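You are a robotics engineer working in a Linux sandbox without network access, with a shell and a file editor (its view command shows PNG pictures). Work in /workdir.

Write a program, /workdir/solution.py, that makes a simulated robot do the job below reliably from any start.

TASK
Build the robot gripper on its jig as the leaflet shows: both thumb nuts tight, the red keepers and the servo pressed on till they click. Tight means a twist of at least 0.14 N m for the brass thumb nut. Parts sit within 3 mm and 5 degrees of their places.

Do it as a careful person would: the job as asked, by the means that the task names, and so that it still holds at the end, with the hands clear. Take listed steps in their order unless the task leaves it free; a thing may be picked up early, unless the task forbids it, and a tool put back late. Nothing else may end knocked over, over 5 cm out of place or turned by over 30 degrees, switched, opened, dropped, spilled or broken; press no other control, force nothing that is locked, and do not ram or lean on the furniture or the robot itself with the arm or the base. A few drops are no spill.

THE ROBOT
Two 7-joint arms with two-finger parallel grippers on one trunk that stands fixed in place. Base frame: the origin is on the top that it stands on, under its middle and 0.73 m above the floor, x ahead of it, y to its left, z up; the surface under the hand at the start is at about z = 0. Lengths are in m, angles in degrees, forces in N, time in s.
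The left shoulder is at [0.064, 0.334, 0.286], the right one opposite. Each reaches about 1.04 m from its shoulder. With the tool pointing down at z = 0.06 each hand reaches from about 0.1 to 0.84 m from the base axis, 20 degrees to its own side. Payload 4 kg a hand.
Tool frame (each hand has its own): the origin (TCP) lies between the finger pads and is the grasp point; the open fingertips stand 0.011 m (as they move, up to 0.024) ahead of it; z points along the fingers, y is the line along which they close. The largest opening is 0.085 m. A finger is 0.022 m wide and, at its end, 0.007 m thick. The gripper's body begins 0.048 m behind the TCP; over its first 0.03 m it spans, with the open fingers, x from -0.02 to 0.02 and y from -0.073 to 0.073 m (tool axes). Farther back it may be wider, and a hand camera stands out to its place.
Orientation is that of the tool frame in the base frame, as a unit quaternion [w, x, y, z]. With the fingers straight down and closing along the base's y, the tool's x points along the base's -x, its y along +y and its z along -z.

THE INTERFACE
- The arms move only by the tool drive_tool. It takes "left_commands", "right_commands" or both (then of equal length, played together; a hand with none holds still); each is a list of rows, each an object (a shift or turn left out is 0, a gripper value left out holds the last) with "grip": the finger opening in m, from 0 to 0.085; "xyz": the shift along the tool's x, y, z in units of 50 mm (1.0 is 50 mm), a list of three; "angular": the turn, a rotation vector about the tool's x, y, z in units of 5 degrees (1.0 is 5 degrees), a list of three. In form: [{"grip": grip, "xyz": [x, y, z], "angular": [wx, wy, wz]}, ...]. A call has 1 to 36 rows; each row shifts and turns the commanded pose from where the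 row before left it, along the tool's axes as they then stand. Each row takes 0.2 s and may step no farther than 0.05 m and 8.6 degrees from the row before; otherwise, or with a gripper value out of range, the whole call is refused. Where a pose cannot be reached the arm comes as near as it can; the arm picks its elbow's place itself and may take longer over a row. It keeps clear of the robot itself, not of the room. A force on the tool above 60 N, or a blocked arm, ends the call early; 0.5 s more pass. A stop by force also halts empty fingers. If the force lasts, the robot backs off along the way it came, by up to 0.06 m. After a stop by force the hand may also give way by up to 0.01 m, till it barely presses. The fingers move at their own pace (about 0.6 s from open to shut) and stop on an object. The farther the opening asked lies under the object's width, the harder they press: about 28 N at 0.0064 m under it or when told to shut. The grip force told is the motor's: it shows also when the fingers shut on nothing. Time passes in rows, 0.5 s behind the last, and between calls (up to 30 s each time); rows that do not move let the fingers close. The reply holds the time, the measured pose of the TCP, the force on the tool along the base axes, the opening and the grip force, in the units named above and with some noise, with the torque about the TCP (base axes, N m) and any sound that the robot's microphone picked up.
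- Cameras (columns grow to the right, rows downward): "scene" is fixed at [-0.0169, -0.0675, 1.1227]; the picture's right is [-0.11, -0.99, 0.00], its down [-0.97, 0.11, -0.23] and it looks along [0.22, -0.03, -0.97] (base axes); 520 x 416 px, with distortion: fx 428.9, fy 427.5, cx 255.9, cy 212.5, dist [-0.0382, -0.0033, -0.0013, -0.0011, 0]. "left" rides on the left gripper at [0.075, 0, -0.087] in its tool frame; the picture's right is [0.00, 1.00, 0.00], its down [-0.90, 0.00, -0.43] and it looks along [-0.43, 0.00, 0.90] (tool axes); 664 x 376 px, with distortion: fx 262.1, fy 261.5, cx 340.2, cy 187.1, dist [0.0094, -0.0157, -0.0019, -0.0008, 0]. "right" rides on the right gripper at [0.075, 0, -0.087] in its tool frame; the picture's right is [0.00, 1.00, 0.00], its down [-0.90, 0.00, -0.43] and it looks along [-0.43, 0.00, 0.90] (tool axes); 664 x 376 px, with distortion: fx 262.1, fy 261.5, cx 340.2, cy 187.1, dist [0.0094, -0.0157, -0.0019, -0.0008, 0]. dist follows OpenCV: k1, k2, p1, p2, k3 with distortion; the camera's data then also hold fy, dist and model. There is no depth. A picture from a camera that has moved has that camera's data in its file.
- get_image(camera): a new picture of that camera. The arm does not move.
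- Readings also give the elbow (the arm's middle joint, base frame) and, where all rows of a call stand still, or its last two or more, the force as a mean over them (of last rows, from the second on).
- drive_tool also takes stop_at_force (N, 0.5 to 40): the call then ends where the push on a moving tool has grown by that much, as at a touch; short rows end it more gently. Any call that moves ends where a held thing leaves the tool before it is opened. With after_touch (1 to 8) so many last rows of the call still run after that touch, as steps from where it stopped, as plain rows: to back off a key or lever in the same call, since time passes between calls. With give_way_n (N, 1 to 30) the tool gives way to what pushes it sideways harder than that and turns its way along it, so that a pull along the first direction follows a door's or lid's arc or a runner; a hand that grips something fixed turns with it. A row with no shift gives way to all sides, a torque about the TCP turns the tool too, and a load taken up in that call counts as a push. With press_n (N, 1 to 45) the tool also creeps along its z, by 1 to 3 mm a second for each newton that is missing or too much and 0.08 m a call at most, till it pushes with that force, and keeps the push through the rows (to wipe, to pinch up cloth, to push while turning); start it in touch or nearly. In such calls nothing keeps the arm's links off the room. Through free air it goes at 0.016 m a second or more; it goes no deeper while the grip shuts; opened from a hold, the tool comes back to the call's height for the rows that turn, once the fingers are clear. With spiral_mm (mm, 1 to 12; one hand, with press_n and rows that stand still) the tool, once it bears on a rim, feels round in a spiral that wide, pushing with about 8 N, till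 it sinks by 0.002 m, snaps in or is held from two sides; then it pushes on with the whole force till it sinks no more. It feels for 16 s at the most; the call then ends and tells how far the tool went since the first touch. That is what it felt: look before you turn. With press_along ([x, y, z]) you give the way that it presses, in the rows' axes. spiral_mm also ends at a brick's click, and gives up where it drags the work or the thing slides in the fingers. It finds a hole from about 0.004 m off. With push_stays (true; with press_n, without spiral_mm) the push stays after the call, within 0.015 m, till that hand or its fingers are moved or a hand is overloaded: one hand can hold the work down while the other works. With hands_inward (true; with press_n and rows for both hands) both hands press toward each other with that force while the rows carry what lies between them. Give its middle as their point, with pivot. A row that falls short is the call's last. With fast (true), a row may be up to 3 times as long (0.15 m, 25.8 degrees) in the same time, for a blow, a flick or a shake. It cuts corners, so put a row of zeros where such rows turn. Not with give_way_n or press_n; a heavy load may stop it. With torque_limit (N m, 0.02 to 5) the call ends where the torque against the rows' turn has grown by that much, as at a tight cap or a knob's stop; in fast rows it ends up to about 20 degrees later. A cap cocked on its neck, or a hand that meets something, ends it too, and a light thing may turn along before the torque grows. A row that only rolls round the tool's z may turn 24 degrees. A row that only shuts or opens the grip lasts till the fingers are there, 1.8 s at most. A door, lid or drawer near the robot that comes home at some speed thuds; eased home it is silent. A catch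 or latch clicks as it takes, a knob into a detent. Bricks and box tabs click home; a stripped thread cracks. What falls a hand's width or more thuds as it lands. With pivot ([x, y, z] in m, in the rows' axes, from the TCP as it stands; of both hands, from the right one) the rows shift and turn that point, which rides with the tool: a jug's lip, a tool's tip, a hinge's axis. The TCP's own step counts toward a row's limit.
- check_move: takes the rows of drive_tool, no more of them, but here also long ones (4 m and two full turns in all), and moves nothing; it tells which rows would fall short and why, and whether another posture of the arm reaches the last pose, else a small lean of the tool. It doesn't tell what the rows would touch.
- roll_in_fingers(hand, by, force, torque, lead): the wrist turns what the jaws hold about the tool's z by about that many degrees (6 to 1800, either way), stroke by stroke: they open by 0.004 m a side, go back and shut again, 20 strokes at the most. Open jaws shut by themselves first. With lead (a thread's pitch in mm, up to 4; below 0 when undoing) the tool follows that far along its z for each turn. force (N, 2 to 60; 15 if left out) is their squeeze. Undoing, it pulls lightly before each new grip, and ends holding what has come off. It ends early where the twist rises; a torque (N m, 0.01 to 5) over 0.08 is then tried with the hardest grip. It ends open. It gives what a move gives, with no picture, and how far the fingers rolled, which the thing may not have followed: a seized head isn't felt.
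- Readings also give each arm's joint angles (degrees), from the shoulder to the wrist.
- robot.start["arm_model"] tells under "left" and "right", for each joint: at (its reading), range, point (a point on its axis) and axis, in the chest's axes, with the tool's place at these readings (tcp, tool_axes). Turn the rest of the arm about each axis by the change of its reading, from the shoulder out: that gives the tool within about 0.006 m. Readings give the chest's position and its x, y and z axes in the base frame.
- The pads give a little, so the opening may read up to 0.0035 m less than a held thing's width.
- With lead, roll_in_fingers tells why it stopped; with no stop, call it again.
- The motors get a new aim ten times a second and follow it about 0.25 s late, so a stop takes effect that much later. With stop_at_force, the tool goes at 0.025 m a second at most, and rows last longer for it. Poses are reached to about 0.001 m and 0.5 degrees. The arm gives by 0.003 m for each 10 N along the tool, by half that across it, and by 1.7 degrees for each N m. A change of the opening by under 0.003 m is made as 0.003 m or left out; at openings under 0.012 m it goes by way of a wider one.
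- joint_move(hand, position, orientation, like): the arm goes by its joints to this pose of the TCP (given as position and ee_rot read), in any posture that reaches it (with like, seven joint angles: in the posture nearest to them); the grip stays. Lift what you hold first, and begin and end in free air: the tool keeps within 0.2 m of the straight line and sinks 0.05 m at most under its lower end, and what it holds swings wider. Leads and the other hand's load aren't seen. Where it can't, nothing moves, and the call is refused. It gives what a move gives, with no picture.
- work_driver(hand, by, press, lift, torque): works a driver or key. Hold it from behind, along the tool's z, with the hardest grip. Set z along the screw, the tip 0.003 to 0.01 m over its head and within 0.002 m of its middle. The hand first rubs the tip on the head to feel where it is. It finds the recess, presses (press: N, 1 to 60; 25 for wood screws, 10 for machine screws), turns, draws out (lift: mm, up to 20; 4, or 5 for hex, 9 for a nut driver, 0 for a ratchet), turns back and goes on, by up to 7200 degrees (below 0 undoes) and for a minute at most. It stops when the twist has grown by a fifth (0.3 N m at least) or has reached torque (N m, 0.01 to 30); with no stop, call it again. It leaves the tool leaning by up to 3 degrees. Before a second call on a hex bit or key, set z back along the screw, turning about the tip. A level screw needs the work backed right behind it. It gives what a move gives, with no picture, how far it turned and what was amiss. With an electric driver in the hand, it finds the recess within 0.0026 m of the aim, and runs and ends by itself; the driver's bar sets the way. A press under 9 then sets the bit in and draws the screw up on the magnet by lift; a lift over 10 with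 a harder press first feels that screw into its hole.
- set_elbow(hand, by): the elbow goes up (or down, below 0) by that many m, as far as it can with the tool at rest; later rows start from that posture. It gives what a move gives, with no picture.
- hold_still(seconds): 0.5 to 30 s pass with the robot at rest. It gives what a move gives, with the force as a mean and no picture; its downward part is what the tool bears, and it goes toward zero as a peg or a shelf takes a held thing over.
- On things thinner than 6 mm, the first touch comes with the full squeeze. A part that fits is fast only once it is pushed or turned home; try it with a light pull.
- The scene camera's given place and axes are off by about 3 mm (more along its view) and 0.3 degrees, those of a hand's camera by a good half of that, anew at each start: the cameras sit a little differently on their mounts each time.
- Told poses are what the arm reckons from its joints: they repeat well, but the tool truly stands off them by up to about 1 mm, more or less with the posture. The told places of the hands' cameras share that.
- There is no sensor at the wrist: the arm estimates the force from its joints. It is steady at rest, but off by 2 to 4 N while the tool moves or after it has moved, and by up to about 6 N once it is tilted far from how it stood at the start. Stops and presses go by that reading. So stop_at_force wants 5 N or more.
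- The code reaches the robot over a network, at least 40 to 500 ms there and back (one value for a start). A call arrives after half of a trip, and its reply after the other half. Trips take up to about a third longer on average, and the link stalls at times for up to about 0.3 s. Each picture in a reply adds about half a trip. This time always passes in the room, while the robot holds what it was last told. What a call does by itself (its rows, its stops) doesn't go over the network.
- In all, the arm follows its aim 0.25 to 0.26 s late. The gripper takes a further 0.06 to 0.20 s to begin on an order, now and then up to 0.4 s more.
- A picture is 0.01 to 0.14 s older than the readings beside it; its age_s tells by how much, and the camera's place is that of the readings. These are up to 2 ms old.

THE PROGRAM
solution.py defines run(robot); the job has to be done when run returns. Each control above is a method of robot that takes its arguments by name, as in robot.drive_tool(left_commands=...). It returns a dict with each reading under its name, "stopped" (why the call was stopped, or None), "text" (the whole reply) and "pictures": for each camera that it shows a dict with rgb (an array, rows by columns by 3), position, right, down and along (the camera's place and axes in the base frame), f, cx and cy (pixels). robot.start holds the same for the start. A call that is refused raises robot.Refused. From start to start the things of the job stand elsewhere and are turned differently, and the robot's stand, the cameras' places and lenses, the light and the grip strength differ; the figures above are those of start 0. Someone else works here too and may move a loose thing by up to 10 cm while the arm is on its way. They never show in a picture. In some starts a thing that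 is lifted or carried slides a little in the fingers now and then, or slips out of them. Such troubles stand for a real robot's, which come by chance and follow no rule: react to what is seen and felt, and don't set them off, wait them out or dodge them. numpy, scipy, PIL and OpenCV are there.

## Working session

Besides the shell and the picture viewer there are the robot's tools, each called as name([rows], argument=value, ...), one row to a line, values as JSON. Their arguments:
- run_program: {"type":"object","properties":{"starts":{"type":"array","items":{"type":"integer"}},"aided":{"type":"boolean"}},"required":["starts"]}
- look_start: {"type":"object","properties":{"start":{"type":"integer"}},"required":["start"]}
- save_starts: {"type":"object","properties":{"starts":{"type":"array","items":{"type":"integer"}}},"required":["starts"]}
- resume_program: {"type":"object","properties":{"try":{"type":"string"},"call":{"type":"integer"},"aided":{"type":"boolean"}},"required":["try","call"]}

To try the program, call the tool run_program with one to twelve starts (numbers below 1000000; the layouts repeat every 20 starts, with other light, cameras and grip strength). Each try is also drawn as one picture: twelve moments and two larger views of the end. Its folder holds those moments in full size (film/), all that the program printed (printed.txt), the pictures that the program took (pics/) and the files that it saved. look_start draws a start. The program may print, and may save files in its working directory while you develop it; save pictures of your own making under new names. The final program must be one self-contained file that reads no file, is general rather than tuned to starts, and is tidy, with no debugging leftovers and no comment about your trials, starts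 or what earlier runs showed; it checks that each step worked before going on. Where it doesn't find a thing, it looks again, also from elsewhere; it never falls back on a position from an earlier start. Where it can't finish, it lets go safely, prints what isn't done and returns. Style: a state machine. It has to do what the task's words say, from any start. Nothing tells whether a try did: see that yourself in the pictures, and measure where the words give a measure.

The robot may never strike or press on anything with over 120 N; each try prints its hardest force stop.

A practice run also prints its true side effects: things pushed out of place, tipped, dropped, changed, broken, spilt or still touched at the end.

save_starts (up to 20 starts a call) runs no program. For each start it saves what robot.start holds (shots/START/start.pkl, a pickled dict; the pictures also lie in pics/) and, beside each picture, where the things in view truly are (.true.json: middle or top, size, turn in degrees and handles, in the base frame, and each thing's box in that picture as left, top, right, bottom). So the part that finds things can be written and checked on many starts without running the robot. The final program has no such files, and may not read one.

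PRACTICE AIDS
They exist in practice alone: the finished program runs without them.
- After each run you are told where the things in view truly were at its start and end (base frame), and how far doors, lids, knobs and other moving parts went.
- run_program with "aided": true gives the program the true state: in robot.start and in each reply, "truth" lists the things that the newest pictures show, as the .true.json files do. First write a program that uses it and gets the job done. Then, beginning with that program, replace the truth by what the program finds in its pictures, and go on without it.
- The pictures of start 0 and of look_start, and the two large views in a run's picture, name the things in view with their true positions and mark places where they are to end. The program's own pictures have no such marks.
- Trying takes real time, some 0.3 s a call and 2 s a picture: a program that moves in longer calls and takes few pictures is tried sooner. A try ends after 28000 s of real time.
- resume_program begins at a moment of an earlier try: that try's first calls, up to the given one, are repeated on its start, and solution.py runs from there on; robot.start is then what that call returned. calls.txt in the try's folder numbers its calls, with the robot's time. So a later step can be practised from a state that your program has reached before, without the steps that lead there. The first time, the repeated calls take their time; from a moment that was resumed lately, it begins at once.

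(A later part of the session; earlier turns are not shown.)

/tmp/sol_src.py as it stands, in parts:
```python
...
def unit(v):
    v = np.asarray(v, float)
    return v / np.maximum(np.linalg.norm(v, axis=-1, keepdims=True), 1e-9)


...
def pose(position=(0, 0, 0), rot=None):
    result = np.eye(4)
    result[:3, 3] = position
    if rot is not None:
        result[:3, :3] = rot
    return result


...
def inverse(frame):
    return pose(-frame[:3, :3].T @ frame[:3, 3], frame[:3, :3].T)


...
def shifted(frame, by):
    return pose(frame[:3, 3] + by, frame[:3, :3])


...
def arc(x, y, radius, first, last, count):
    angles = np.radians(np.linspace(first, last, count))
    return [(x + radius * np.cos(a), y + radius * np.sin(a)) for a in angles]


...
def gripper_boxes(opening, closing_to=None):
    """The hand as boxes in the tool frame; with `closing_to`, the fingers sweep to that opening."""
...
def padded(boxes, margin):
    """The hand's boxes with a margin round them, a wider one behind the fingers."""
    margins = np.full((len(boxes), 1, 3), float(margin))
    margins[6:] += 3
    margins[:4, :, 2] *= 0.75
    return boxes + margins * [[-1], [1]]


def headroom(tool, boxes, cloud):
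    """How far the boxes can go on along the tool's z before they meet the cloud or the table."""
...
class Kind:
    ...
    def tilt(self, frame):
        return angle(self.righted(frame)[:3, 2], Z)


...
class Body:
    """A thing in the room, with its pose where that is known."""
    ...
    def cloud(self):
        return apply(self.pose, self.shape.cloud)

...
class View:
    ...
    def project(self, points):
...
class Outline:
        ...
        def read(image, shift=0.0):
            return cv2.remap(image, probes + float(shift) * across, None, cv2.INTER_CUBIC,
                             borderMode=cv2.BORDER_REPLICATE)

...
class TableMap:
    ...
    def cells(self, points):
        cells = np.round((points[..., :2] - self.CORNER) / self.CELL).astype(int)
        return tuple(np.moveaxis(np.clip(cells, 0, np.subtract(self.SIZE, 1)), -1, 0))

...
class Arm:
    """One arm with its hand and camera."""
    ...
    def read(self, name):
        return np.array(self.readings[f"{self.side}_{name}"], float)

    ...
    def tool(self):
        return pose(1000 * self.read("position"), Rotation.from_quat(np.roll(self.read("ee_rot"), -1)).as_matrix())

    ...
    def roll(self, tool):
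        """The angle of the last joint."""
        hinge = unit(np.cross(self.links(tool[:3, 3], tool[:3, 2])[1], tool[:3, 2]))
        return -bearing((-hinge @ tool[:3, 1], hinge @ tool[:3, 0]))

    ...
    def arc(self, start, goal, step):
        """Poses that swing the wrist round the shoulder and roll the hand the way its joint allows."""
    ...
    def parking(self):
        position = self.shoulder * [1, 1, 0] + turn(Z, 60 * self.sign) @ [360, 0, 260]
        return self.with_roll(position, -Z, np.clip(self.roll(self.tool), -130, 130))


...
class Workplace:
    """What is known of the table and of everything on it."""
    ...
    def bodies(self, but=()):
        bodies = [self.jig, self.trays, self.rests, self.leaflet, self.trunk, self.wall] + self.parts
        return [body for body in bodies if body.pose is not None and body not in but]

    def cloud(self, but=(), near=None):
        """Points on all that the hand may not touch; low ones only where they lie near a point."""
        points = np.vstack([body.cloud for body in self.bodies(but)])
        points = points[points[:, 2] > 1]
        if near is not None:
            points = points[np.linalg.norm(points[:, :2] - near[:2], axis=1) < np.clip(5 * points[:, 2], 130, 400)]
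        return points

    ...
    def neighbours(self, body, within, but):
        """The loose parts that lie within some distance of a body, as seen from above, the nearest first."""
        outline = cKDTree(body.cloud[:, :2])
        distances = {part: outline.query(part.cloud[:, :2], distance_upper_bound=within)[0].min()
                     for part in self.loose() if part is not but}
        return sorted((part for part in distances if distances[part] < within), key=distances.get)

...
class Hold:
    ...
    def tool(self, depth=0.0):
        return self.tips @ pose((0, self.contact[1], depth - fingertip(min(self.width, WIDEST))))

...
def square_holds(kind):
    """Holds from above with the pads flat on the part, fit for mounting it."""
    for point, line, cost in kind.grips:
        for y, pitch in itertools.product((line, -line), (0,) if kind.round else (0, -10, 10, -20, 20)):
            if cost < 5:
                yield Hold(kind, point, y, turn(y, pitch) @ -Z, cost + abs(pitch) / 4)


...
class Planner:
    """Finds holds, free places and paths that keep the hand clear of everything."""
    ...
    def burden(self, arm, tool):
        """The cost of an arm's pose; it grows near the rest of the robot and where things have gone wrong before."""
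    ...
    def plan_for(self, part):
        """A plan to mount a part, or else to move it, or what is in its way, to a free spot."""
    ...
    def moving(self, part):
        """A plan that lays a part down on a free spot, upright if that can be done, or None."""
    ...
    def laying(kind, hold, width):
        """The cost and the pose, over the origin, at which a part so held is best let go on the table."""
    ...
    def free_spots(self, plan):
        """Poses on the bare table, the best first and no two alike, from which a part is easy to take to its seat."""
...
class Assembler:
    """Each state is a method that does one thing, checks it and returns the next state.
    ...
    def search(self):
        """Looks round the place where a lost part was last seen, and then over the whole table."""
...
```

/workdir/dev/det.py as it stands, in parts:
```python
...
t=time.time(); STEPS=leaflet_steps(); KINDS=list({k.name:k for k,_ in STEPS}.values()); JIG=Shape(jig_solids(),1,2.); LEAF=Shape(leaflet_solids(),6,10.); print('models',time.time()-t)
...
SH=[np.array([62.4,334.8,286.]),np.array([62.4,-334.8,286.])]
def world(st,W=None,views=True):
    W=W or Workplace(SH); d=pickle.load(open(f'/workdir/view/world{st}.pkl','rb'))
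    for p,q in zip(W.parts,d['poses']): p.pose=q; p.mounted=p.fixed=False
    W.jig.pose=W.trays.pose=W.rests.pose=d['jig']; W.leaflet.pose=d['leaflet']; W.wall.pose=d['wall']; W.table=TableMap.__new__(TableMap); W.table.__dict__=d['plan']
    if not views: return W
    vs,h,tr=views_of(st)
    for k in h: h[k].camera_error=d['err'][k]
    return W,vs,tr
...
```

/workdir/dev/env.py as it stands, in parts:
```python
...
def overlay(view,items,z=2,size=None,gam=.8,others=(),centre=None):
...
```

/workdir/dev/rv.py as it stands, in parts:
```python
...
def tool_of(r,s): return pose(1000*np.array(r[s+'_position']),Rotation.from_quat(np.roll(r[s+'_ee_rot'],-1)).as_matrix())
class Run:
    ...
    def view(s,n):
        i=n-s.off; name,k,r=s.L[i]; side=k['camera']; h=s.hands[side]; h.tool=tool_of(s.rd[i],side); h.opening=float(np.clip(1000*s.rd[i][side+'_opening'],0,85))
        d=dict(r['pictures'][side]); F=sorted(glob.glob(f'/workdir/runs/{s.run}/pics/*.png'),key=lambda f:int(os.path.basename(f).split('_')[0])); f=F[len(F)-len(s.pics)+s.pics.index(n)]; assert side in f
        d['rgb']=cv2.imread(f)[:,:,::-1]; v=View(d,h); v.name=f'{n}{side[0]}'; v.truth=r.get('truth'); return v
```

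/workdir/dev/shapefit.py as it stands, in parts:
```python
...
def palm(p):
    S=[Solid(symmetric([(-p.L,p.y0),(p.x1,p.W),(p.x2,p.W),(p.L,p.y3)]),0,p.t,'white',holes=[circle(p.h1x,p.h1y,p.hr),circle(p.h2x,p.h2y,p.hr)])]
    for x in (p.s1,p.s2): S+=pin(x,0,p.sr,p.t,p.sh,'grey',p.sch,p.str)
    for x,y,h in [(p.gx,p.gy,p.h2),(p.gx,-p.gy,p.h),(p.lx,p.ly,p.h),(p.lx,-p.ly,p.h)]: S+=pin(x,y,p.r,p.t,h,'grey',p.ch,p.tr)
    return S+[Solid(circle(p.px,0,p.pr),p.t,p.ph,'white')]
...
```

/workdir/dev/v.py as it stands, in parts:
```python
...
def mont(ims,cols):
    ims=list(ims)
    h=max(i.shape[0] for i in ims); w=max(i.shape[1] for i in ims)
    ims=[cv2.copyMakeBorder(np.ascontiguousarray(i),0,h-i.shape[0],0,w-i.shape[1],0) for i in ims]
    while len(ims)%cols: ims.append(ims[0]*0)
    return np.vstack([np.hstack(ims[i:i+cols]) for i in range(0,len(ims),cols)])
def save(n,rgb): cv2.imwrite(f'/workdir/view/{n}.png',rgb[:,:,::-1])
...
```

```bash
cd /workdir; grep -v STATE runs/017_start10/log.txt | cut -c1-220 | awk '!(/no free spot/ && c++>2)' | head -70; grep -c "left the tool" runs/01[3-7]_start*/log.txt | tr '\n' ' '
```

```text
41 50s plan wrist stub right move cost 3.09 w 24.00 36.00 hold [-47.8   0.    3.7] [ 0.21 -0.   -0.98] at [271. 157.  37.] roll 45 to [413. 129.  34.] -19
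47 86s part wrist stub ([282.8 158.5  18.4] tilt 4.86) score 0.71 (true-est [ 0.2  0.5 -0.4] tilt 5)
47 86s plan wrist stub right move cost 1.41 w 24.00 36.00 hold [-47.    0.    0.9] [ 0.26 -0.   -0.97] at [271. 154.  37.] roll 38 to [413. 130.  31.] -18
50 95s closed 24.10 24.00 (0.73 0.28) 36.6
51 95s   near 0.69 far 0.69 (0.04 0.23)
51 95s held 0.69 d [-0.25  1.04  0.49] rot [-1.08 -0.33  0.02] open 24.10
55 100s   near 0.71 far 0.71 (0.02 0.07)
55 100s held 0.71 d [-0.33  1.05  0.45] rot [-0.62  0.09  0.34] open 24.10
61 107s part wrist stub ([416.8 139.6  10.4] tilt 5.16) score 0.75 (true-est [-0.8  0.4 -0.4] tilt 5)
61 107s plan servo right move cost 0.94 w 19.80 31.80 hold [-0.4 -0.  22. ] [-0.11  0.   -0.99] at [254.  68.  57.] roll -40 to [402.  33.  50.] -92
67 112s part servo ([254.4  68.6  26.8] tilt 6.82) score 0.62 (true-est [-1.4  0.4  0.2] tilt 7)
67 112s plan servo right move cost 0.51 w 19.80 31.80 hold [-0.5 -0.  22. ] [-0.12  0.   -0.99] at [255.  67.  56.] roll -40 to [402.  33.  49.] -91
70 120s closed 19.90 19.80 (0.63 0.42) 36.7
71 120s   near 0.49 far 0.49 (0.38 0.19)
71 120s held 0.49 d [-0.28  1.01  0.37] rot [0.64 0.4  0.23] open 19.90
75 125s   near 0.57 far 0.59 (0.13 0.82)
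75 125s held 0.57 d [-0.29 -0.66  0.53] rot [-0.   -0.91 -0.3 ] open 19.90
81 132s part servo ([408.5  30.5  18.1] tilt 4.66) score 0.56 (true-est [-2.5  0.5  0.9] tilt 7)
81 132s plan cover plate right move cost 3.50 w 28.00 40.00 hold [-22.8   0.    1.4] [ 0.41  0.   -0.91] at [238. 257.  36.] roll -129 to [109. 163.  29.] -113
87 138s part cover plate ([208.3 250.8  17.3] tilt 4.51) score 0.69 (true-est [-1.3 -0.8 -0.3] tilt 5)
87 138s plan cover plate right move cost 2.75 w 28.00 40.00 hold [-22.9   0.    1.6] [ 0.41  0.   -0.91] at [239. 258.  35.] roll -128 to [109. 163.  29.] -113
90 147s closed 28.00 28.00 (1.54 0.27) 36.8
91 147s   near 0.58 far 0.58 (0.02 0.13)
91 147s held 0.58 d [-0.05  0.21  0.65] rot [-0.59  0.41 -0.95] open 28.00
95 153s   near 0.56 far 0.56 (0.00 0.03)
95 153s held 0.56 d [0.19 0.25 0.12] rot [-0.23 -0.03 -0.04] open 28.00
101 160s part cover plate ([ 80.1 176.2   7.8] tilt 0.00) score 0.74 (true-est [-1.1 -0.2  0.2] tilt 0)
101 160s plan palm plate left move cost 3.03 w 56.00 68.00 hold [ 0.6 -0.   2.6] [ 0.17 -0.   -0.98] at [250. 468.  34.] roll 21 to [ 545. -208.   23.] 125
109 176s part palm plate ([247.  469.4  33. ] tilt 0.00) score 0.78 (true-est [-0.  -1.4 -0. ] tilt 0)
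109 176s plan palm plate left move cost 1.49 w 56.00 68.00 hold [ 0.6 -0.   2.6] [ 0.17 -0.   -0.98] at [250. 469.  34.] roll 21 to [ 545. -208.   23.] 125
112 185s closed 56.00 56.00 (0.84 0.24) 36.6
113 185s   near 0.62 far 0.62 (0.01 0.00)
113 185s held 0.62 d [-0.66 -0.2  -1.28] rot [ 0.43  0.26 -0.07] open 56.00
114 187s TROUBLE there is no free spot on the table
116 192s TROUBLE there is no free spot on the table
117 195s TROUBLE there is no free spot on the table
145 263s   ! drive_tool {'stopped': "stopped in row 18 (left hand): touch", 'stopped in row 18 (left hand)': "touch"}
151 269s END cpu 141.28
runs/013_start11/log.txt:0 runs/014_start11/log.txt:0 runs/015_start11/log.txt:0 runs/016_start0/log.txt:0 runs/016_start1/log.txt:0 runs/016_start10/log.txt:0 runs/016_start13/log.txt:0 runs/016_start16/log.txt:0 runs/016_start17/log.txt:0 runs/016_start18/log.txt:0 runs/016_start2/log.txt:0 runs/016_start4/log.txt:0 runs/016_start5/log.txt:0 runs/016_start7/log.txt:0 runs/016_start9/log.txt:0 runs/017_start10/log.txt:0 runs/017_start16/log.txt:0 runs/017_start18/log.txt:3 runs/017_start19/log.txt:0 runs/017_start2/log.txt:0 runs/017_start3/log.txt:2 runs/017_start4/log.txt:0 runs/017_start5/log.txt:2 runs/017_start6/log.txt:4 runs/017_start7/log.txt:0 runs/017_start9/log.txt:0 
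```

```bash
cd /workdir; grep -l "thumb nut.*tilt 180" runs/01[3-7]_start*/log.txt; cd dev; python3 - <<'E'
from rv import *
from det import SH
W=Workplace(SH)
R=Run('017_start6'); R.world(503,W)
nut=W.parts[-2]
ims=[]
for n in [p for p in R.pics if 500<p<=512]+[p for p in R.pics if 454<p<=460]:
    v=R.view(n); tr=[t for t in v.truth if 'nut' in t['name']]
    print(n,[(t['centre'],t['tilt'],t.get('yaw')) for t in tr])
    c=np.array([481.2,186.9,7]) if n>500 else np.array([439.9,174.5,7])
    ims.append(overlay(v,[],z=6,size=(330,330),centre=v.project(c)))
save(mont(ims,5))
print(tr[0])
E
```

```text
runs/016_start13/log.txt
runs/017_start6/log.txt
models 0.9944620132446289
503 [([0.32, 0.22, 0.045], 0, -112.0), ([0.481, 0.187, 0.007], 0, 71.0)]
506 [([0.32, 0.22, 0.045], 0, -112.0), ([0.481, 0.187, 0.007], 0, 71.0)]
512 [([0.32, 0.22, 0.045], 0, -112.0), ([0.482, 0.187, 0.007], 0, 71.0)]
457 [([0.44, 0.176, 0.007], 0, -78.0), ([0.481, 0.187, 0.007], 0, 71.0)]
460 [([0.44, 0.176, 0.007], 0, -78.0), ([0.481, 0.187, 0.007], 0, 71.0)]Traceback (most recent call last):
  File "<stdin>", line 12, in <module>
TypeError: save() missing 1 required positional argument: 'rgb'
```

View /workdir/view/a.png

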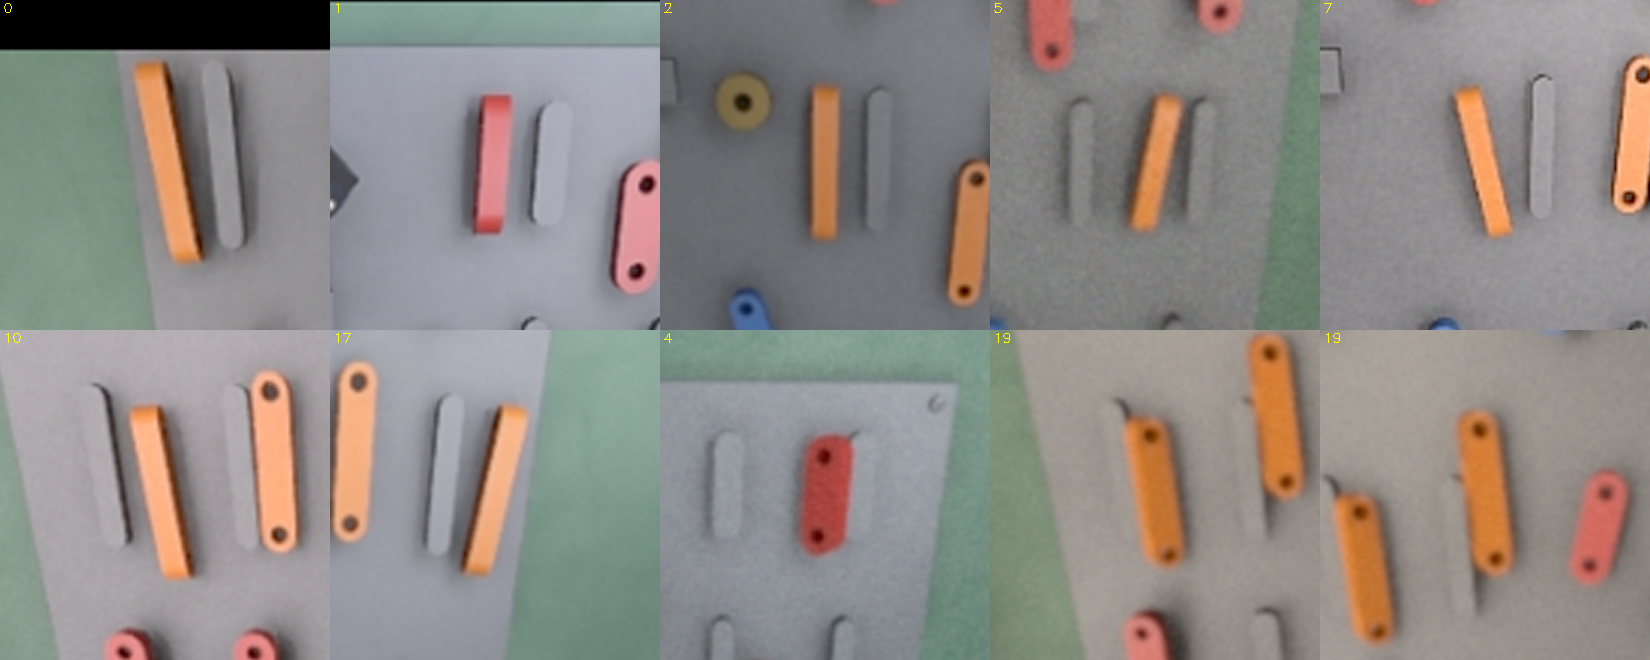

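```bash
cd /workdir; cat dev/v.py | head -30; cd dev; python3 - <<'E'
from rv import *
from det import SH
W=Workplace(SH)
R=Run('017_start6'); R.world(503,W)
ims=[]
for n in [p for p in R.pics if 500<p<=512]+[p for p in R.pics if 454<p<=460]:
    v=R.view(n); tr=[t for t in v.truth if 'nut' in t['name']]
    c=np.array([481.2,186.9,7]) if n>500 else np.array([439.9,174.5,7])
    ims.append(overlay(v,[],z=6,size=(300,300),centre=v.project(c)))
R=Run('016_start13'); R.world(502,W)
for n in [p for p in R.pics if 495<p<=520]:
    v=R.view(n)
    ims.append(overlay(v,[],z=6,size=(300,300),centre=v.project(np.array([192.8,-56.6,7]))))
mont(ims,5)
print(tr[0])
E
sed -n '/^502 /,/^560 /p' /workdir/runs/016_start13/log.txt | cut -c1-200 | grep -v STATE | head -20
```

```text
import pickle,sys,cv2,numpy as np,glob,os
def load(f): return pickle.load(open(f,'rb'))
def mont(ims,cols):
    ims=list(ims)
    h=max(i.shape[0] for i in ims); w=max(i.shape[1] for i in ims)
    ims=[cv2.copyMakeBorder(np.ascontiguousarray(i),0,h-i.shape[0],0,w-i.shape[1],0) for i in ims]
    while len(ims)%cols: ims.append(ims[0]*0)
    return np.vstack([np.hstack(ims[i:i+cols]) for i in range(0,len(ims),cols)])
def save(n,rgb): cv2.imwrite(f'/workdir/view/{n}.png',rgb[:,:,::-1])
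def proj(d,P):
    R=np.array([d['right'],d['down'],d['along']]); Q=(np.asarray(P,float)-d['position'])@R.T
    x=Q[...,0]/Q[...,2]; y=Q[...,1]/Q[...,2]; k1,k2,p1,p2,k3=d['dist']; r=x*x+y*y; g=1+k1*r+k2*r*r
    return np.stack([d['f']*(x*g+2*p1*x*y+p2*(r+2*x*x))+d['cx'],d['fy']*(y*g+p1*(r+2*y*y)+2*p2*x*y)+d['cy']],-1)
def crop(d,P,w,h,z,gam=1.0):
    u,v=proj(d,P)
    M=np.array([[z,0,-z*u+w*z/2],[0,z,-z*v+h*z/2]])
    a=cv2.warpAffine(d['rgb'],M,(int(w*z),int(h*z)),flags=cv2.INTER_CUBIC)[::-1,::-1]
    return (255*(a/255.)**gam).astype('uint8')
def ortho(d,T,xr,yr,s,grid=10,gam=0.8):
    "picture on plane z=0 of frame T (mm), x right, y up"
    u,v=np.meshgrid(np.arange(xr[0],xr[1],1/s),np.arange(yr[1],yr[0],-1/s))
    P=np.stack([u,v,0*u],-1)@T[:3,:3].T+T[:3,3]
    q=proj(d,P/1000).astype('float32'); a=cv2.remap(d['rgb'],q[...,0],q[...,1],cv2.INTER_CUBIC)
    a=(255*(a/255.)**gam).astype('uint8')
    for i in range(int(np.ceil(xr[0]/grid))*grid,xr[1],grid):
        c=int((i-xr[0])*s); a[::5,c]=(255,0,255); cv2.putText(a,str(i),(c-8,12),0,.38,(255,255,0),1)
    for j in range(int(np.ceil((yr[0]+1)/grid))*grid,yr[1],grid):
        r=int((yr[1]-j)*s); a[r,::5]=(255,0,255); cv2.putText(a,str(j),(0,r+4),0,.38,(255,255,0),1)
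    return a
def fp(x,y,z,yaw):
models 0.981891393661499
{'name': 'brass thumb nut', 'centre': [0.44, 0.176, 0.007], 'size': [0.021, 0.02, 0.014], 'yaw': -78.0, 'tilt': 0, 'foot_top_z': [0.0, 0.014]}
502 1124s part thumb nut ([192.8 -56.6   7. ] tilt 180.00) score 0.45 (true-est [-0.8 -0.4  0. ] tilt 0)
502 1124s plan thumb nut left move cost 22.35 w 20.20 32.20 hold [ 0.  -0.2  8.9] [ 0.   -0.34  0.94] at [192. -65.  28.] roll 13 to [150. -59.  23.] -158
508 1161s part thumb nut ([191.5 -57.    7. ] tilt 0.00) score 0.46 (true-est [ 0.5  0.  -0. ] tilt 0)
508 1161s plan thumb nut left mount cost 1.89 w 20.20 32.20 hold [0.  0.  8.4] [ 0.  0. -1.] at [192. -57.  33.] roll 17 to [320. 174.  70.] 59
513 1173s closed 20.70 20.20 (0.81 0.40) 30.8
514 1173s   near 0.53 far 0.54 (1.22 0.60)
514 1173s held 0.53 d [0.33 1.6  0.52] rot [ 0.22  0.13 -0.05] open 20.70
518 1180s   near 0.60 far 0.64 (1.91 1.94)
518 1180s held 0.60 d [-0.11 -0.27  0.15] rot [ 0.16 -0.72 -0.06] open 20.70
518 1180s   room 9.51 0.00
518 1180s   jig 0.57 [-0.2  -0.27 -0.33] [ 0.01  0.02 -0.05]
522 1188s   ! drive_tool {'stopped': "stopped in row 5 (left hand): touch", 'stopped in row 5 (left hand)': "touch"}
522 1188s short thumb nut 5.68 [-0.42 -0.44  5.67] 0.26 [-0.5  0.2  2.1]
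527 1193s   jig 0.59 [-0.34 -0.17 -0.25] [ 0.05 -0.01  0.01]
527 1193s inspect thumb nut 0.75 [-0.06 -0.    5.17] [ 0.89 -0.45  0.  ] (true-est [0.6 0.2 0.7] tilt 0)
533 1260s   ! roll_in_fingers {'fingers rolled': 720.0, 'strokes': 6}
534 1260s rolled [ 0.77 -0.48 -1.9 ] 0.46 32.00 [ 0.4  0.2 -0.1] [-0.06  0.1   0.03] [(0.049, -142.0)]
536 1321s   ! roll_in_fingers {'fingers rolled': 720.0, 'strokes': 6}
537 1321s rolled [ 0.37  0.82 -1.7 ] 0.73 32.00 [ 1.4 -0.5 -0.3] [ 0.04  0.26 -0.1 ] [(0.047, -142.0)]
539 1380s   ! roll_in_fingers {'fingers rolled': 720.0, 'strokes': 6}
```

View /workdir/view/a.png

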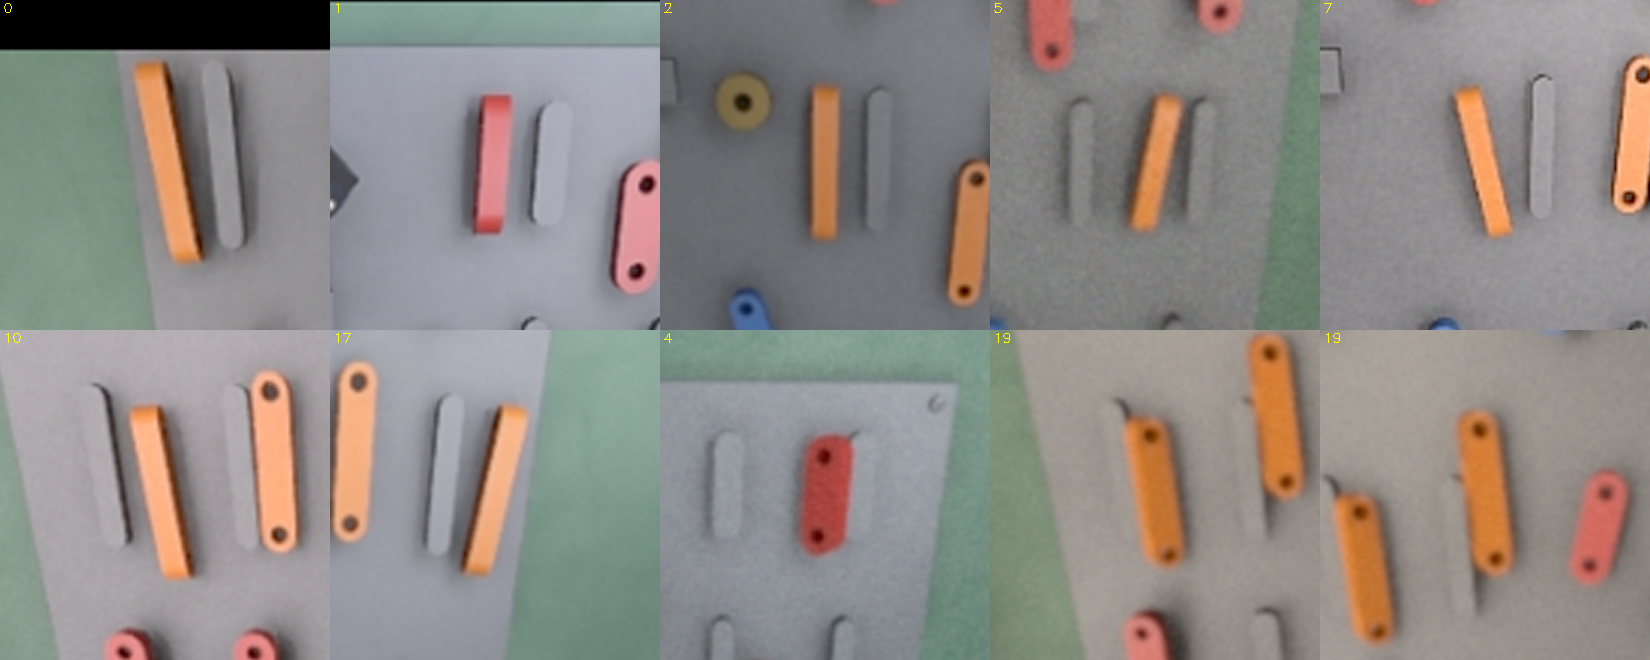

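```bash
cd /workdir/dev; python3 - <<'E'
from rv import *
from det import SH
W=Workplace(SH)
R=Run('017_start6'); R.world(503,W)
ims=[]
for n in [p for p in R.pics if 500<p<=522]+[p for p in R.pics if 454<p<=460]:
    v=R.view(n); tr=[t for t in v.truth if 'nut' in t['name']]
    c=np.array([481.2,186.9,7]) if n>500 else np.array([439.9,174.5,7])
    if n>512: c=1000*np.array(tr[-1]['centre'])
    ims.append(overlay(v,[],z=5,size=(270,270),centre=v.project(c)))
R=Run('016_start13'); R.world(502,W)
for n in [p for p in R.pics if 495<p<=508]:
    v=R.view(n)
    ims.append(overlay(v,[],z=5,size=(270,270),centre=v.project(np.array([192.8,-56.6,7]))))
save('a',mont(ims,6))
E
```

```text
models 0.6775743961334229
```

View /workdir/view/a.png

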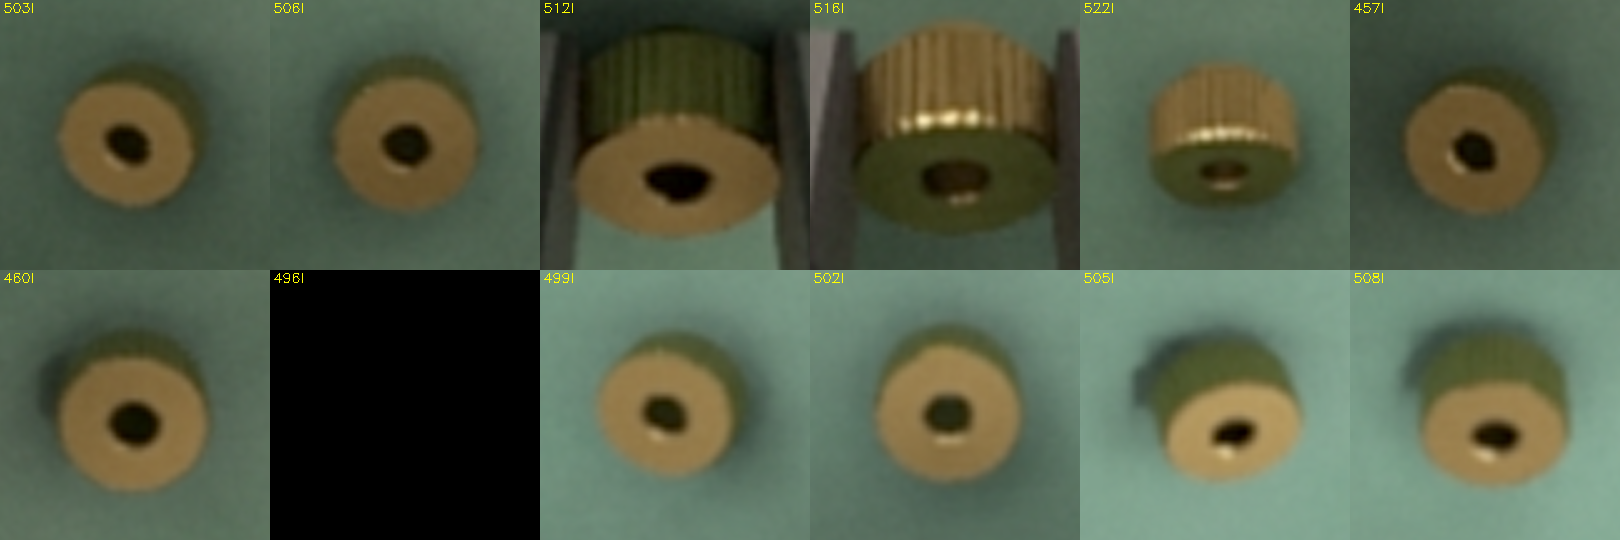

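```bash
cd /workdir/dev; cat > sim.py <<'E'
from rv import *
from det import SH
from types import SimpleNamespace as NS
def machine(run,n,W=None):
    "an Assembler with the state of a run at call n (parts as at the last checkpoint)"
    R=Run(run); W=R.world(n,W or Workplace(SH)); m=Assembler.__new__(Assembler); rd=dict(R.rd[n-R.off])
    m.arms=[Arm(NS(start=R.rd[0]),s,rd) for s in('left','right')]
    for a in m.arms: a.camera_error=R.hands[a.side].camera_error
    m.place=W; m.planner=Planner(W,m.arms); return R,m
def culprits(W,tool,boxes,but=()):
    out=[]
    for b in W.bodies(but):
        c=b.cloud; c=c[c[:,2]>1]
        if len(c):
            h=[headroom(shifted(tool,500*Z),bx[None],c+500*Z) for bx in boxes]
            if min(h)<=0: out.append((getattr(getattr(b,'kind',None),'name',None) or [k for k,v in W.__dict__.items() if v is b][0],int(np.argmin(h)),round(min(h))))
    return out
E
python3 - <<'E'
from sim import *
R,m=machine('017_start6',525); W=m.place
a=m.arms[0]; print(a.tool, a.opening, a.read('joint angles'), a.roll(a.tool)); goal=a.parking()
poses=a.arc(a.tool,goal,16); boxes=gripper_boxes(a.opening)
for h in (140,280):
  for i,t in enumerate(poses):
    c=culprits(W,shifted(t,(max(0,h-t[2,3])-4)*Z),padded(boxes,min(1+2*i,9)))
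    if c: print(h,i,t[:3,3],c)
R,m=machine('017_start10',114,W)
a=m.arms[0]; palm=W.parts[0]; print(a.tool, a.opening, a.read('joint angles'), a.roll(a.tool), m.arms[1].tool[:3,3], m.arms[1].parking()[:3,3])
pl=m.planner.plan_for(palm); print(pl.part.kind.name,pl.mounting)
pl.hold=inverse(palm.pose)@tool_of(R.rd[112-R.off],'left'); 
print('lay',m.planner.laying(palm.kind,pl.hold,pl.width)[0], [np.round(t[:3,3]) for t in itertools.islice(m.planner.free_spots(pl),15)])
for p in W.parts: print(p.kind.name,np.round(p.centre),round(p.kind.tilt(p.pose)))
E
```

```text
models 1.2623445987701416
[[   0.51    0.24    0.82  541.4 ]
 [   0.12   -0.97    0.21 -177.  ]
 [   0.85   -0.01   -0.53  110.2 ]
 [   0.      0.      0.      1.  ]] 85.0 [  74.7   63.4   13.6   67.4   57.2   58.3 -118.7] -122.70394017345748
140 8 [ 625.54 -104.26  123.67] [('leaflet', 3, -20)]
140 9 [634.45 -94.05 125.35] [('leaflet', 3, -30)]
140 10 [642.99 -83.63 127.03] [('leaflet', 3, -39)]
140 11 [651.15 -73.01 128.71] [('leaflet', 3, -45)]
140 12 [658.92 -62.19 130.4 ] [('leaflet', 5, -27)]
140 13 [666.3  -51.19 132.08] [('leaflet', 5, -34)]
140 14 [673.3  -40.01 133.76] [('leaflet', 5, -38)]
140 15 [679.89 -28.66 135.45] [('leaflet', 8, -41)]
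140 16 [686.09 -17.17 137.13] [('leaflet', 6, -59)]
140 17 [691.88  -5.53 138.81] [('leaflet', 6, -68), ('wall', 0, -1)]
140 18 [697.27   6.25 140.5 ] [('leaflet', 6, -77), ('wall', 2, -18)]
140 19 [702.25  18.14 142.18] [('leaflet', 6, -82), ('wall', 2, -18)]
140 20 [706.82  30.15 143.86] [('leaflet', 6, -83), ('wall', 2, -23)]
140 21 [710.98  42.26 145.55] [('leaflet', 6, -83), ('wall', 2, -27)]
140 22 [714.73  54.47 147.23] [('leaflet', 6, -82), ('wall', 2, -44)]
140 23 [718.07  66.75 148.91] [('leaflet', 6, -82), ('wall', 6, -44)]
140 24 [721.    79.11 150.6 ] [('leaflet', 6, -82), ('wall', 6, -44)]
140 25 [723.51  91.53 152.28] [('leaflet', 6, -82), ('wall', 6, -47)]
140 26 [725.61 104.   153.96] [('leaflet', 6, -83), ('wall', 6, -50)]
140 27 [727.29 116.51 155.64] [('leaflet', 6, -83), ('wall', 6, -67)]
140 28 [728.57 129.05 157.33] [('leaflet', 6, -82), ('wall', 6, -65)]
140 29 [729.44 141.61 159.01] [('leaflet', 6, -80), ('wall', 6, -67)]
140 30 [729.9  154.18 160.69] [('leaflet', 6, -79), ('wall', 6, -68)]
140 31 [729.95 166.75 162.38] [('leaflet', 6, -76), ('wall', 6, -81)]
140 32 [729.6  179.32 164.06] [('leaflet', 6, -75), ('wall', 6, -83)]
140 33 [728.84 191.87 165.74] [('leaflet', 8, -73), ('wall', 6, -80)]
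140 34 [727.69 204.39 167.43] [('leaflet', 6, -82), ('wall', 6, -81)]
140 35 [726.15 216.87 169.11] [('leaflet', 8, -74), ('wall', 6, -81)]
140 36 [724.21 229.3  170.79] [('leaflet', 8, -73), ('wall', 6, -81)]
140 37 [721.89 241.69 172.48] [('leaflet', 8, -74), ('wall', 6, -77)]
140 38 [719.18 254.   174.16] [('leaflet', 8, -72), ('wall', 6, -73)]
140 39 [716.09 266.24 175.84] [('leaflet', 8, -69), ('wall', 6, -69)]
140 40 [712.63 278.4  177.53] [('leaflet', 8, -66), ('wall', 6, -83)]
140 41 [708.81 290.47 179.21] [('leaflet', 8, -62), ('wall', 6, -82)]
140 42 [704.61 302.44 180.89] [('leaflet', 8, -59), ('wall', 6, -60)]
140 43 [700.07 314.3  182.58] [('leaflet', 8, -54), ('wall', 6, -58)]
140 44 [695.16 326.05 184.26] [('leaflet', 6, -55), ('wall', 6, -54)]
140 45 [689.92 337.67 185.94] [('leaflet', 6, -53), ('wall', 6, -49)]
140 46 [684.33 349.16 187.62] [('leaflet', 6, -51), ('wall', 6, -48)]
140 47 [678.42 360.51 189.31] [('leaflet', 6, -47), ('wall', 6, -43)]
140 48 [672.17 371.72 190.99] [('leaflet', 6, -43), ('wall', 4, -27)]
140 49 [665.61 382.77 192.67] [('leaflet', 6, -39)]
140 50 [658.74 393.66 194.36] [('leaflet', 3, -21)]
140 51 [651.56 404.38 196.04] [('leaflet', 3, -19)]
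140 52 [644.09 414.93 197.72] [('leaflet', 1, -7)]
280 15 [679.89 -28.66 135.45] [('leaflet', 1, -6)]
280 16 [686.09 -17.17 137.13] [('leaflet', 1, -11)]
280 17 [691.88  -5.53 138.81] [('leaflet', 1, -15), ('wall', 0, -8)]
280 18 [697.27   6.25 140.5 ] [('leaflet', 1, -19), ('wall', 0, -14)]
280 19 [702.25  18.14 142.18] [('leaflet', 1, -20), ('wall', 0, -15)]
280 20 [706.82  30.15 143.86] [('leaflet', 3, -21), ('wall', 2, -32)]
280 21 [710.98  42.26 145.55] [('leaflet', 3, -24), ('wall', 2, -33)]
280 22 [714.73  54.47 147.23] [('leaflet', 3, -26), ('wall', 2, -38)]
280 23 [718.07  66.75 148.91] [('leaflet', 3, -28), ('wall', 2, -43)]
280 24 [721.    79.11 150.6 ] [('leaflet', 3, -30), ('wall', 6, -45)]
280 25 [723.51  91.53 152.28] [('leaflet', 3, -31), ('wall', 6, -45)]
280 26 [725.61 104.   153.96] [('leaflet', 3, -32), ('wall', 6, -49)]
280 27 [727.29 116.51 155.64] [('leaflet', 3, -33), ('wall', 6, -67)]
280 28 [728.57 129.05 157.33] [('leaflet', 3, -34), ('wall', 6, -67)]
280 29 [729.44 141.61 159.01] [('leaflet', 3, -34), ('wall', 6, -70)]
280 30 [729.9  154.18 160.69] [('leaflet', 3, -34), ('wall', 6, -69)]
280 31 [729.95 166.75 162.38] [('leaflet', 3, -34), ('wall', 6, -72)]
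280 32 [729.6  179.32 164.06] [('leaflet', 3, -34), ('wall', 6, -74)]
280 33 [728.84 191.87 165.74] [('leaflet', 3, -33), ('wall', 6, -72)]
280 34 [727.69 204.39 167.43] [('leaflet', 3, -33), ('wall', 6, -82)]
280 35 [726.15 216.87 169.11] [('leaflet', 3, -31), ('wall', 6, -72)]
280 36 [724.21 229.3  170.79] [('leaflet', 3, -30), ('wall', 6, -70)]
280 37 [721.89 241.69 172.48] [('leaflet', 3, -29), ('wall', 6, -80)]
280 38 [719.18 254.   174.16] [('leaflet', 3, -27), ('wall', 6, -78)]
280 39 [716.09 266.24 175.84] [('leaflet', 3, -26), ('wall', 6, -66)]
280 40 [712.63 278.4  177.53] [('leaflet', 3, -24), ('wall', 6, -81)]
280 41 [708.81 290.47 179.21] [('leaflet', 3, -21), ('wall', 6, -81)]
280 42 [704.61 302.44 180.89] [('leaflet', 1, -19), ('wall', 6, -61)]
280 43 [700.07 314.3  182.58] [('leaflet', 1, -16), ('wall', 6, -61)]
280 44 [695.16 326.05 184.26] [('leaflet', 1, -13), ('wall', 6, -58)]
280 45 [689.92 337.67 185.94] [('leaflet', 1, -4), ('wall', 6, -55)]
280 46 [684.33 349.16 187.62] [('leaflet', 1, -1), ('wall', 6, -32)]
280 47 [678.42 360.51 189.31] [('wall', 6, -29)]
280 48 [672.17 371.72 190.99] [('wall', 2, -20)]
280 49 [665.61 382.77 192.67] [('wall', 6, 0)]
[[  0.96  -0.21  -0.17 250.  ]
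 [ -0.2   -0.98   0.04 468.9 ]
 [ -0.17  -0.    -0.99  48.5 ]
 [  0.     0.     0.     1.  ]] 56.0 [-15.3  28.1  16.7 138.5  -2.9  21.7  45.3] 23.628748309921985 [ 237.4 -642.3  259.8] [ 240.   -641.87  260.  ]
palm plate False
lay 0.40962243280302535 [array([ 548., -208.,    0.]), array([ 548., -220.,    0.]), array([ 500., -256.,    0.])]
palm plate [247. 469.  33.] 0
blue-dot finger [483. 491.  18.] 3
yellow-dot finger [261. 327.  14.] 87
orange link [ 282. -193.    8.] 10
orange link [ 241. -204.   10.] 90
blue gear arm [313. -74.  17.] 0
yellow gear arm [ 342. -189.   16.] 23
wrist stub [417. 140.  10.] 5
red keeper [ 221. -275.   17.] 0
red keeper [ 271. -275.   17.] 0
cover plate [ 80. 176.   8.] 0
thumb nut [ 213. -320.    7.] 0
thumb nut [ 481. -139.    7.] 0
servo [409.  30.  18.] 5
```

```bash
cd /workdir/dev; python3 - <<'E'
from sim import *
import re
W=Workplace(SH)
for run in ['016_start0','016_start17','016_start1','016_start2','016_start5','016_start7','017_start2','017_start5','017_start7']:
    R=Run(run); L=R.lines; 
    for i,l in enumerate(L):
        mm=re.search(r'part (orange link|red keeper) \(\[([^\]]*)\] tilt (9\d|8\d)',l)
        if mm and 'STATE grasp' in L[i+1]:
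            c=np.array(mm.group(2).split(),float); at=np.array(re.search(r' at \[([^\]]*)\]',L[i+2]).group(1).split(),float)
            R.world(int(l.split()[0]),W); rc=W.rests.cloud; near=rc[np.linalg.norm(rc-c,axis=1).argmin()]
            res=next((x for x in L[i+3:] if ' part '+mm.group(1) in x),'')
            print(run,mm.group(1),'assumed top . away from rest',round(unit((at-c)[:2])@unit((c-near)[:2]),2),'dist',round(np.linalg.norm(c-near)),'->',res[-10:])
E
```

```text
models 1.0904450416564941
016_start0 orange link assumed top . away from rest -1.0 dist 14 ->  tilt 180)
016_start17 orange link assumed top . away from rest -0.99 dist 15 ->  tilt 180)
016_start1 red keeper assumed top . away from rest 1.0 dist 15 -> 5] tilt 0)
017_start2 orange link assumed top . away from rest 1.0 dist 16 -> 5] tilt 0)
017_start5 orange link assumed top . away from rest 0.97 dist 16 -> 5] tilt 0)
017_start7 orange link assumed top . away from rest 0.98 dist 20 -> 5] tilt 0)
```

```bash
cd /workdir/dev; cat >> sim.py <<'E'
def plot(W,extra=(),z=3):
    t=W.table; a=np.zeros((*t.SIZE,3),np.uint8); a[t.bare]=(60,120,70)
    for b,c in [(W.trays,(110,110,110)),(W.rests,(160,160,160)),(W.jig,(140,140,170)),(W.leaflet,(250,250,250)),(W.trunk,(90,90,200))]+[(p,(255,160,0)) for p in W.parts]:
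        if b.pose is not None: a[t.cells(b.cloud)]=c
    for p in extra: a[t.cells(np.atleast_2d(p))]=(255,0,255)
    a=cv2.resize(a[::-1,::-1],None,fx=z,fy=z,interpolation=0)
    for y in range(-900,1000,100): cv2.putText(a,str(y),(int((1000-y)/4*z)-12,12),0,.4,(255,255,0))
    for x in range(0,900,100): cv2.putText(a,str(x),(0,int((900-x)/4*z)+4),0,.4,(255,255,0))
    return a
E
python3 - <<'E'
from sim import *
R,m=machine('017_start10',102); W=m.place; P=m.planner
f=W.parts[2]; print(f.pose)
t=time.time()
fs=P.free_spots
def spy(plan): 
    print('best',plan.arm.side,plan.cost,plan.hold[:3,2],plan.width,P.laying(plan.part.kind,plan.hold,plan.width)); return fs(plan)
P.free_spots=spy
print(P.moving(f),time.time()-t)
save('a',plot(W))
E
```

```text
models 0.7256660461425781
[[  0.87  -0.17   0.47 214.73]
 [  0.47  -0.03  -0.88 318.52]
 [  0.17   0.98   0.06   9.78]
 [  0.     0.     0.     1.  ]]
best left 28.42780899514844 [-0.5  -0.87 -0.  ] 12.001 (np.float64(19.280544487422347), array([[  1.  ,   0.  ,   0.  , -44.18],
       [  0.  ,   0.  ,  -1.  ,  14.6 ],
       [  0.  ,   1.  ,   0.  ,  17.69],
       [  0.  ,   0.  ,   0.  ,   1.  ]]))
<env.Plan object at 0x7f411aa6c6e0> 4.070034742355347
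```

View /workdir/view/a.png

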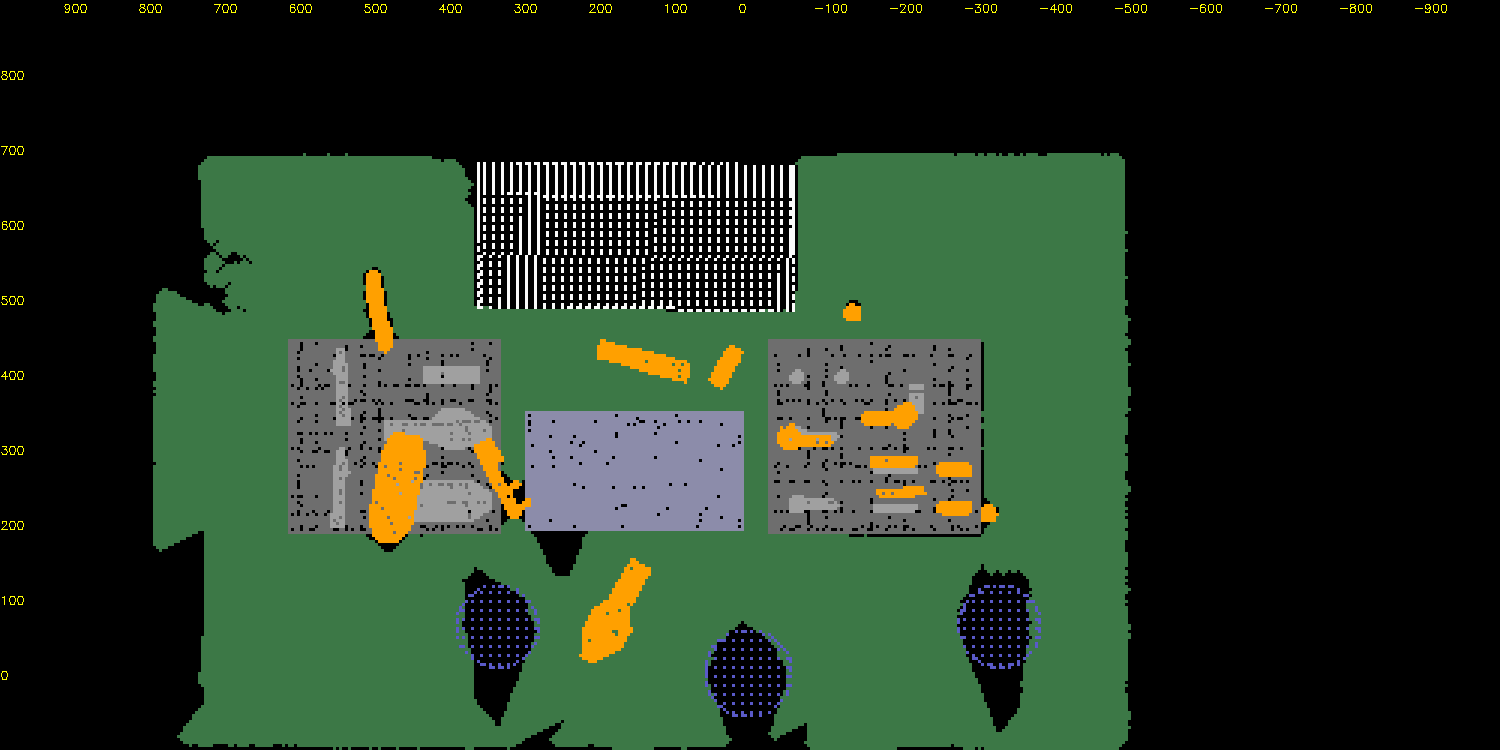

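```bash
cd /workdir/dev; python3 - 10 < plan_test.py; python3 - <<'E'
from sim import *
R,m=machine('017_start10',102); W=m.place; P=m.planner
part=W.parts[0]; seat=W.jig.pose@part.seat; seated=Body(part.shape,seat)
print([p.kind.name for p in W.neighbours(seated,24,part)],[p.kind.name for p in W.neighbours(seated,70,part)],[p.kind.name for p in W.neighbours(part,70,part)])
here,there=W.cloud([part],part.centre),W.cloud([part],seat[:3,3])
for h in square_holds(part.kind):
    for a in m.arms:
        pk=part.pose@h.tool(); t=seat@h.tool()
        if np.isfinite(P.burden(a,pk)): print(a.side,h.tips[:3,3],h.tips[:3,2],round(h.cost,1),round(P.burden(a,pk),1),round(a.roll(pk)),round(P.burden(a,t),1),round(a.roll(t)))
E
```

```text
models 1.2258400917053223
10: (mv wrist st t6>0 c3) (mv servo t6>0 c1) (mv cover pl t5>3 c3) (mv palm pla t0>0 c2) r9 (mv blue-dot t3>0 c3) l7 (mv yellow-d t87>90 c27) (mv yellow-d t90>15 c25) l1 (mv orange l t11>0 c10) r2 (mv orange l t90>24 c16) r2 r7 r12 l4 l13 l6 r13 (mv thumb nu t0>0 c5) r9 l3 r2 47s
models 1.1751515865325928
[] ['yellow-dot finger'] ['yellow-dot finger']
left [0. 0. 6.] [ 0.17 -0.   -0.98] 2.5 0.2 22 inf -32
left [0. 0. 6.] [ 0.34 -0.   -0.94] 5.0 0.0 15 inf 7
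left [0. 0. 6.] [ 0.17 -0.   -0.98] 2.5 2.2 -158 inf 148
left [0. 0. 6.] [ 0.34 -0.   -0.94] 5.0 2.9 -165 inf -173
left [-15.   0.   6.] [ 0.17 -0.   -0.98] 4.4 0.0 22 inf -25
left [-15.   0.   6.] [ 0.34 -0.   -0.94] 6.9 0.0 15 inf 9
left [-15.   0.   6.] [ 0.17 -0.   -0.98] 4.4 1.9 -158 inf 155
left [-15.   0.   6.] [ 0.34 -0.   -0.94] 6.9 2.9 -165 inf -171
left [15.  0.  6.] [ 0.17 -0.   -0.98] 4.4 1.1 21 inf -40
left [15.  0.  6.] [ 0.34 -0.   -0.94] 6.9 0.0 14 inf 4
left [15.  0.  6.] [ 0.17 -0.   -0.98] 4.4 3.1 -159 inf 140
left [15.  0.  6.] [ 0.34 -0.   -0.94] 6.9 3.0 -166 inf -176
left [-30.   0.   6.] [ 0.17 -0.   -0.98] 6.2 0.0 22 inf -19
left [-30.   0.   6.] [ 0.34 -0.   -0.94] 8.8 0.0 15 inf 10
left [-30.   0.   6.] [ 0.17 -0.   -0.98] 6.2 1.9 -158 inf 161
left [-30.   0.   6.] [ 0.34 -0.   -0.94] 8.8 2.8 -165 inf -170
left [30.  0.  6.] [ 0.17 -0.   -0.98] 6.2 2.5 20 inf -49
left [30.  0.  6.] [ 0.34 -0.   -0.94] 8.8 0.0 13 inf 2
left [30.  0.  6.] [ 0.17 -0.   -0.98] 6.2 4.7 -160 inf 131
```

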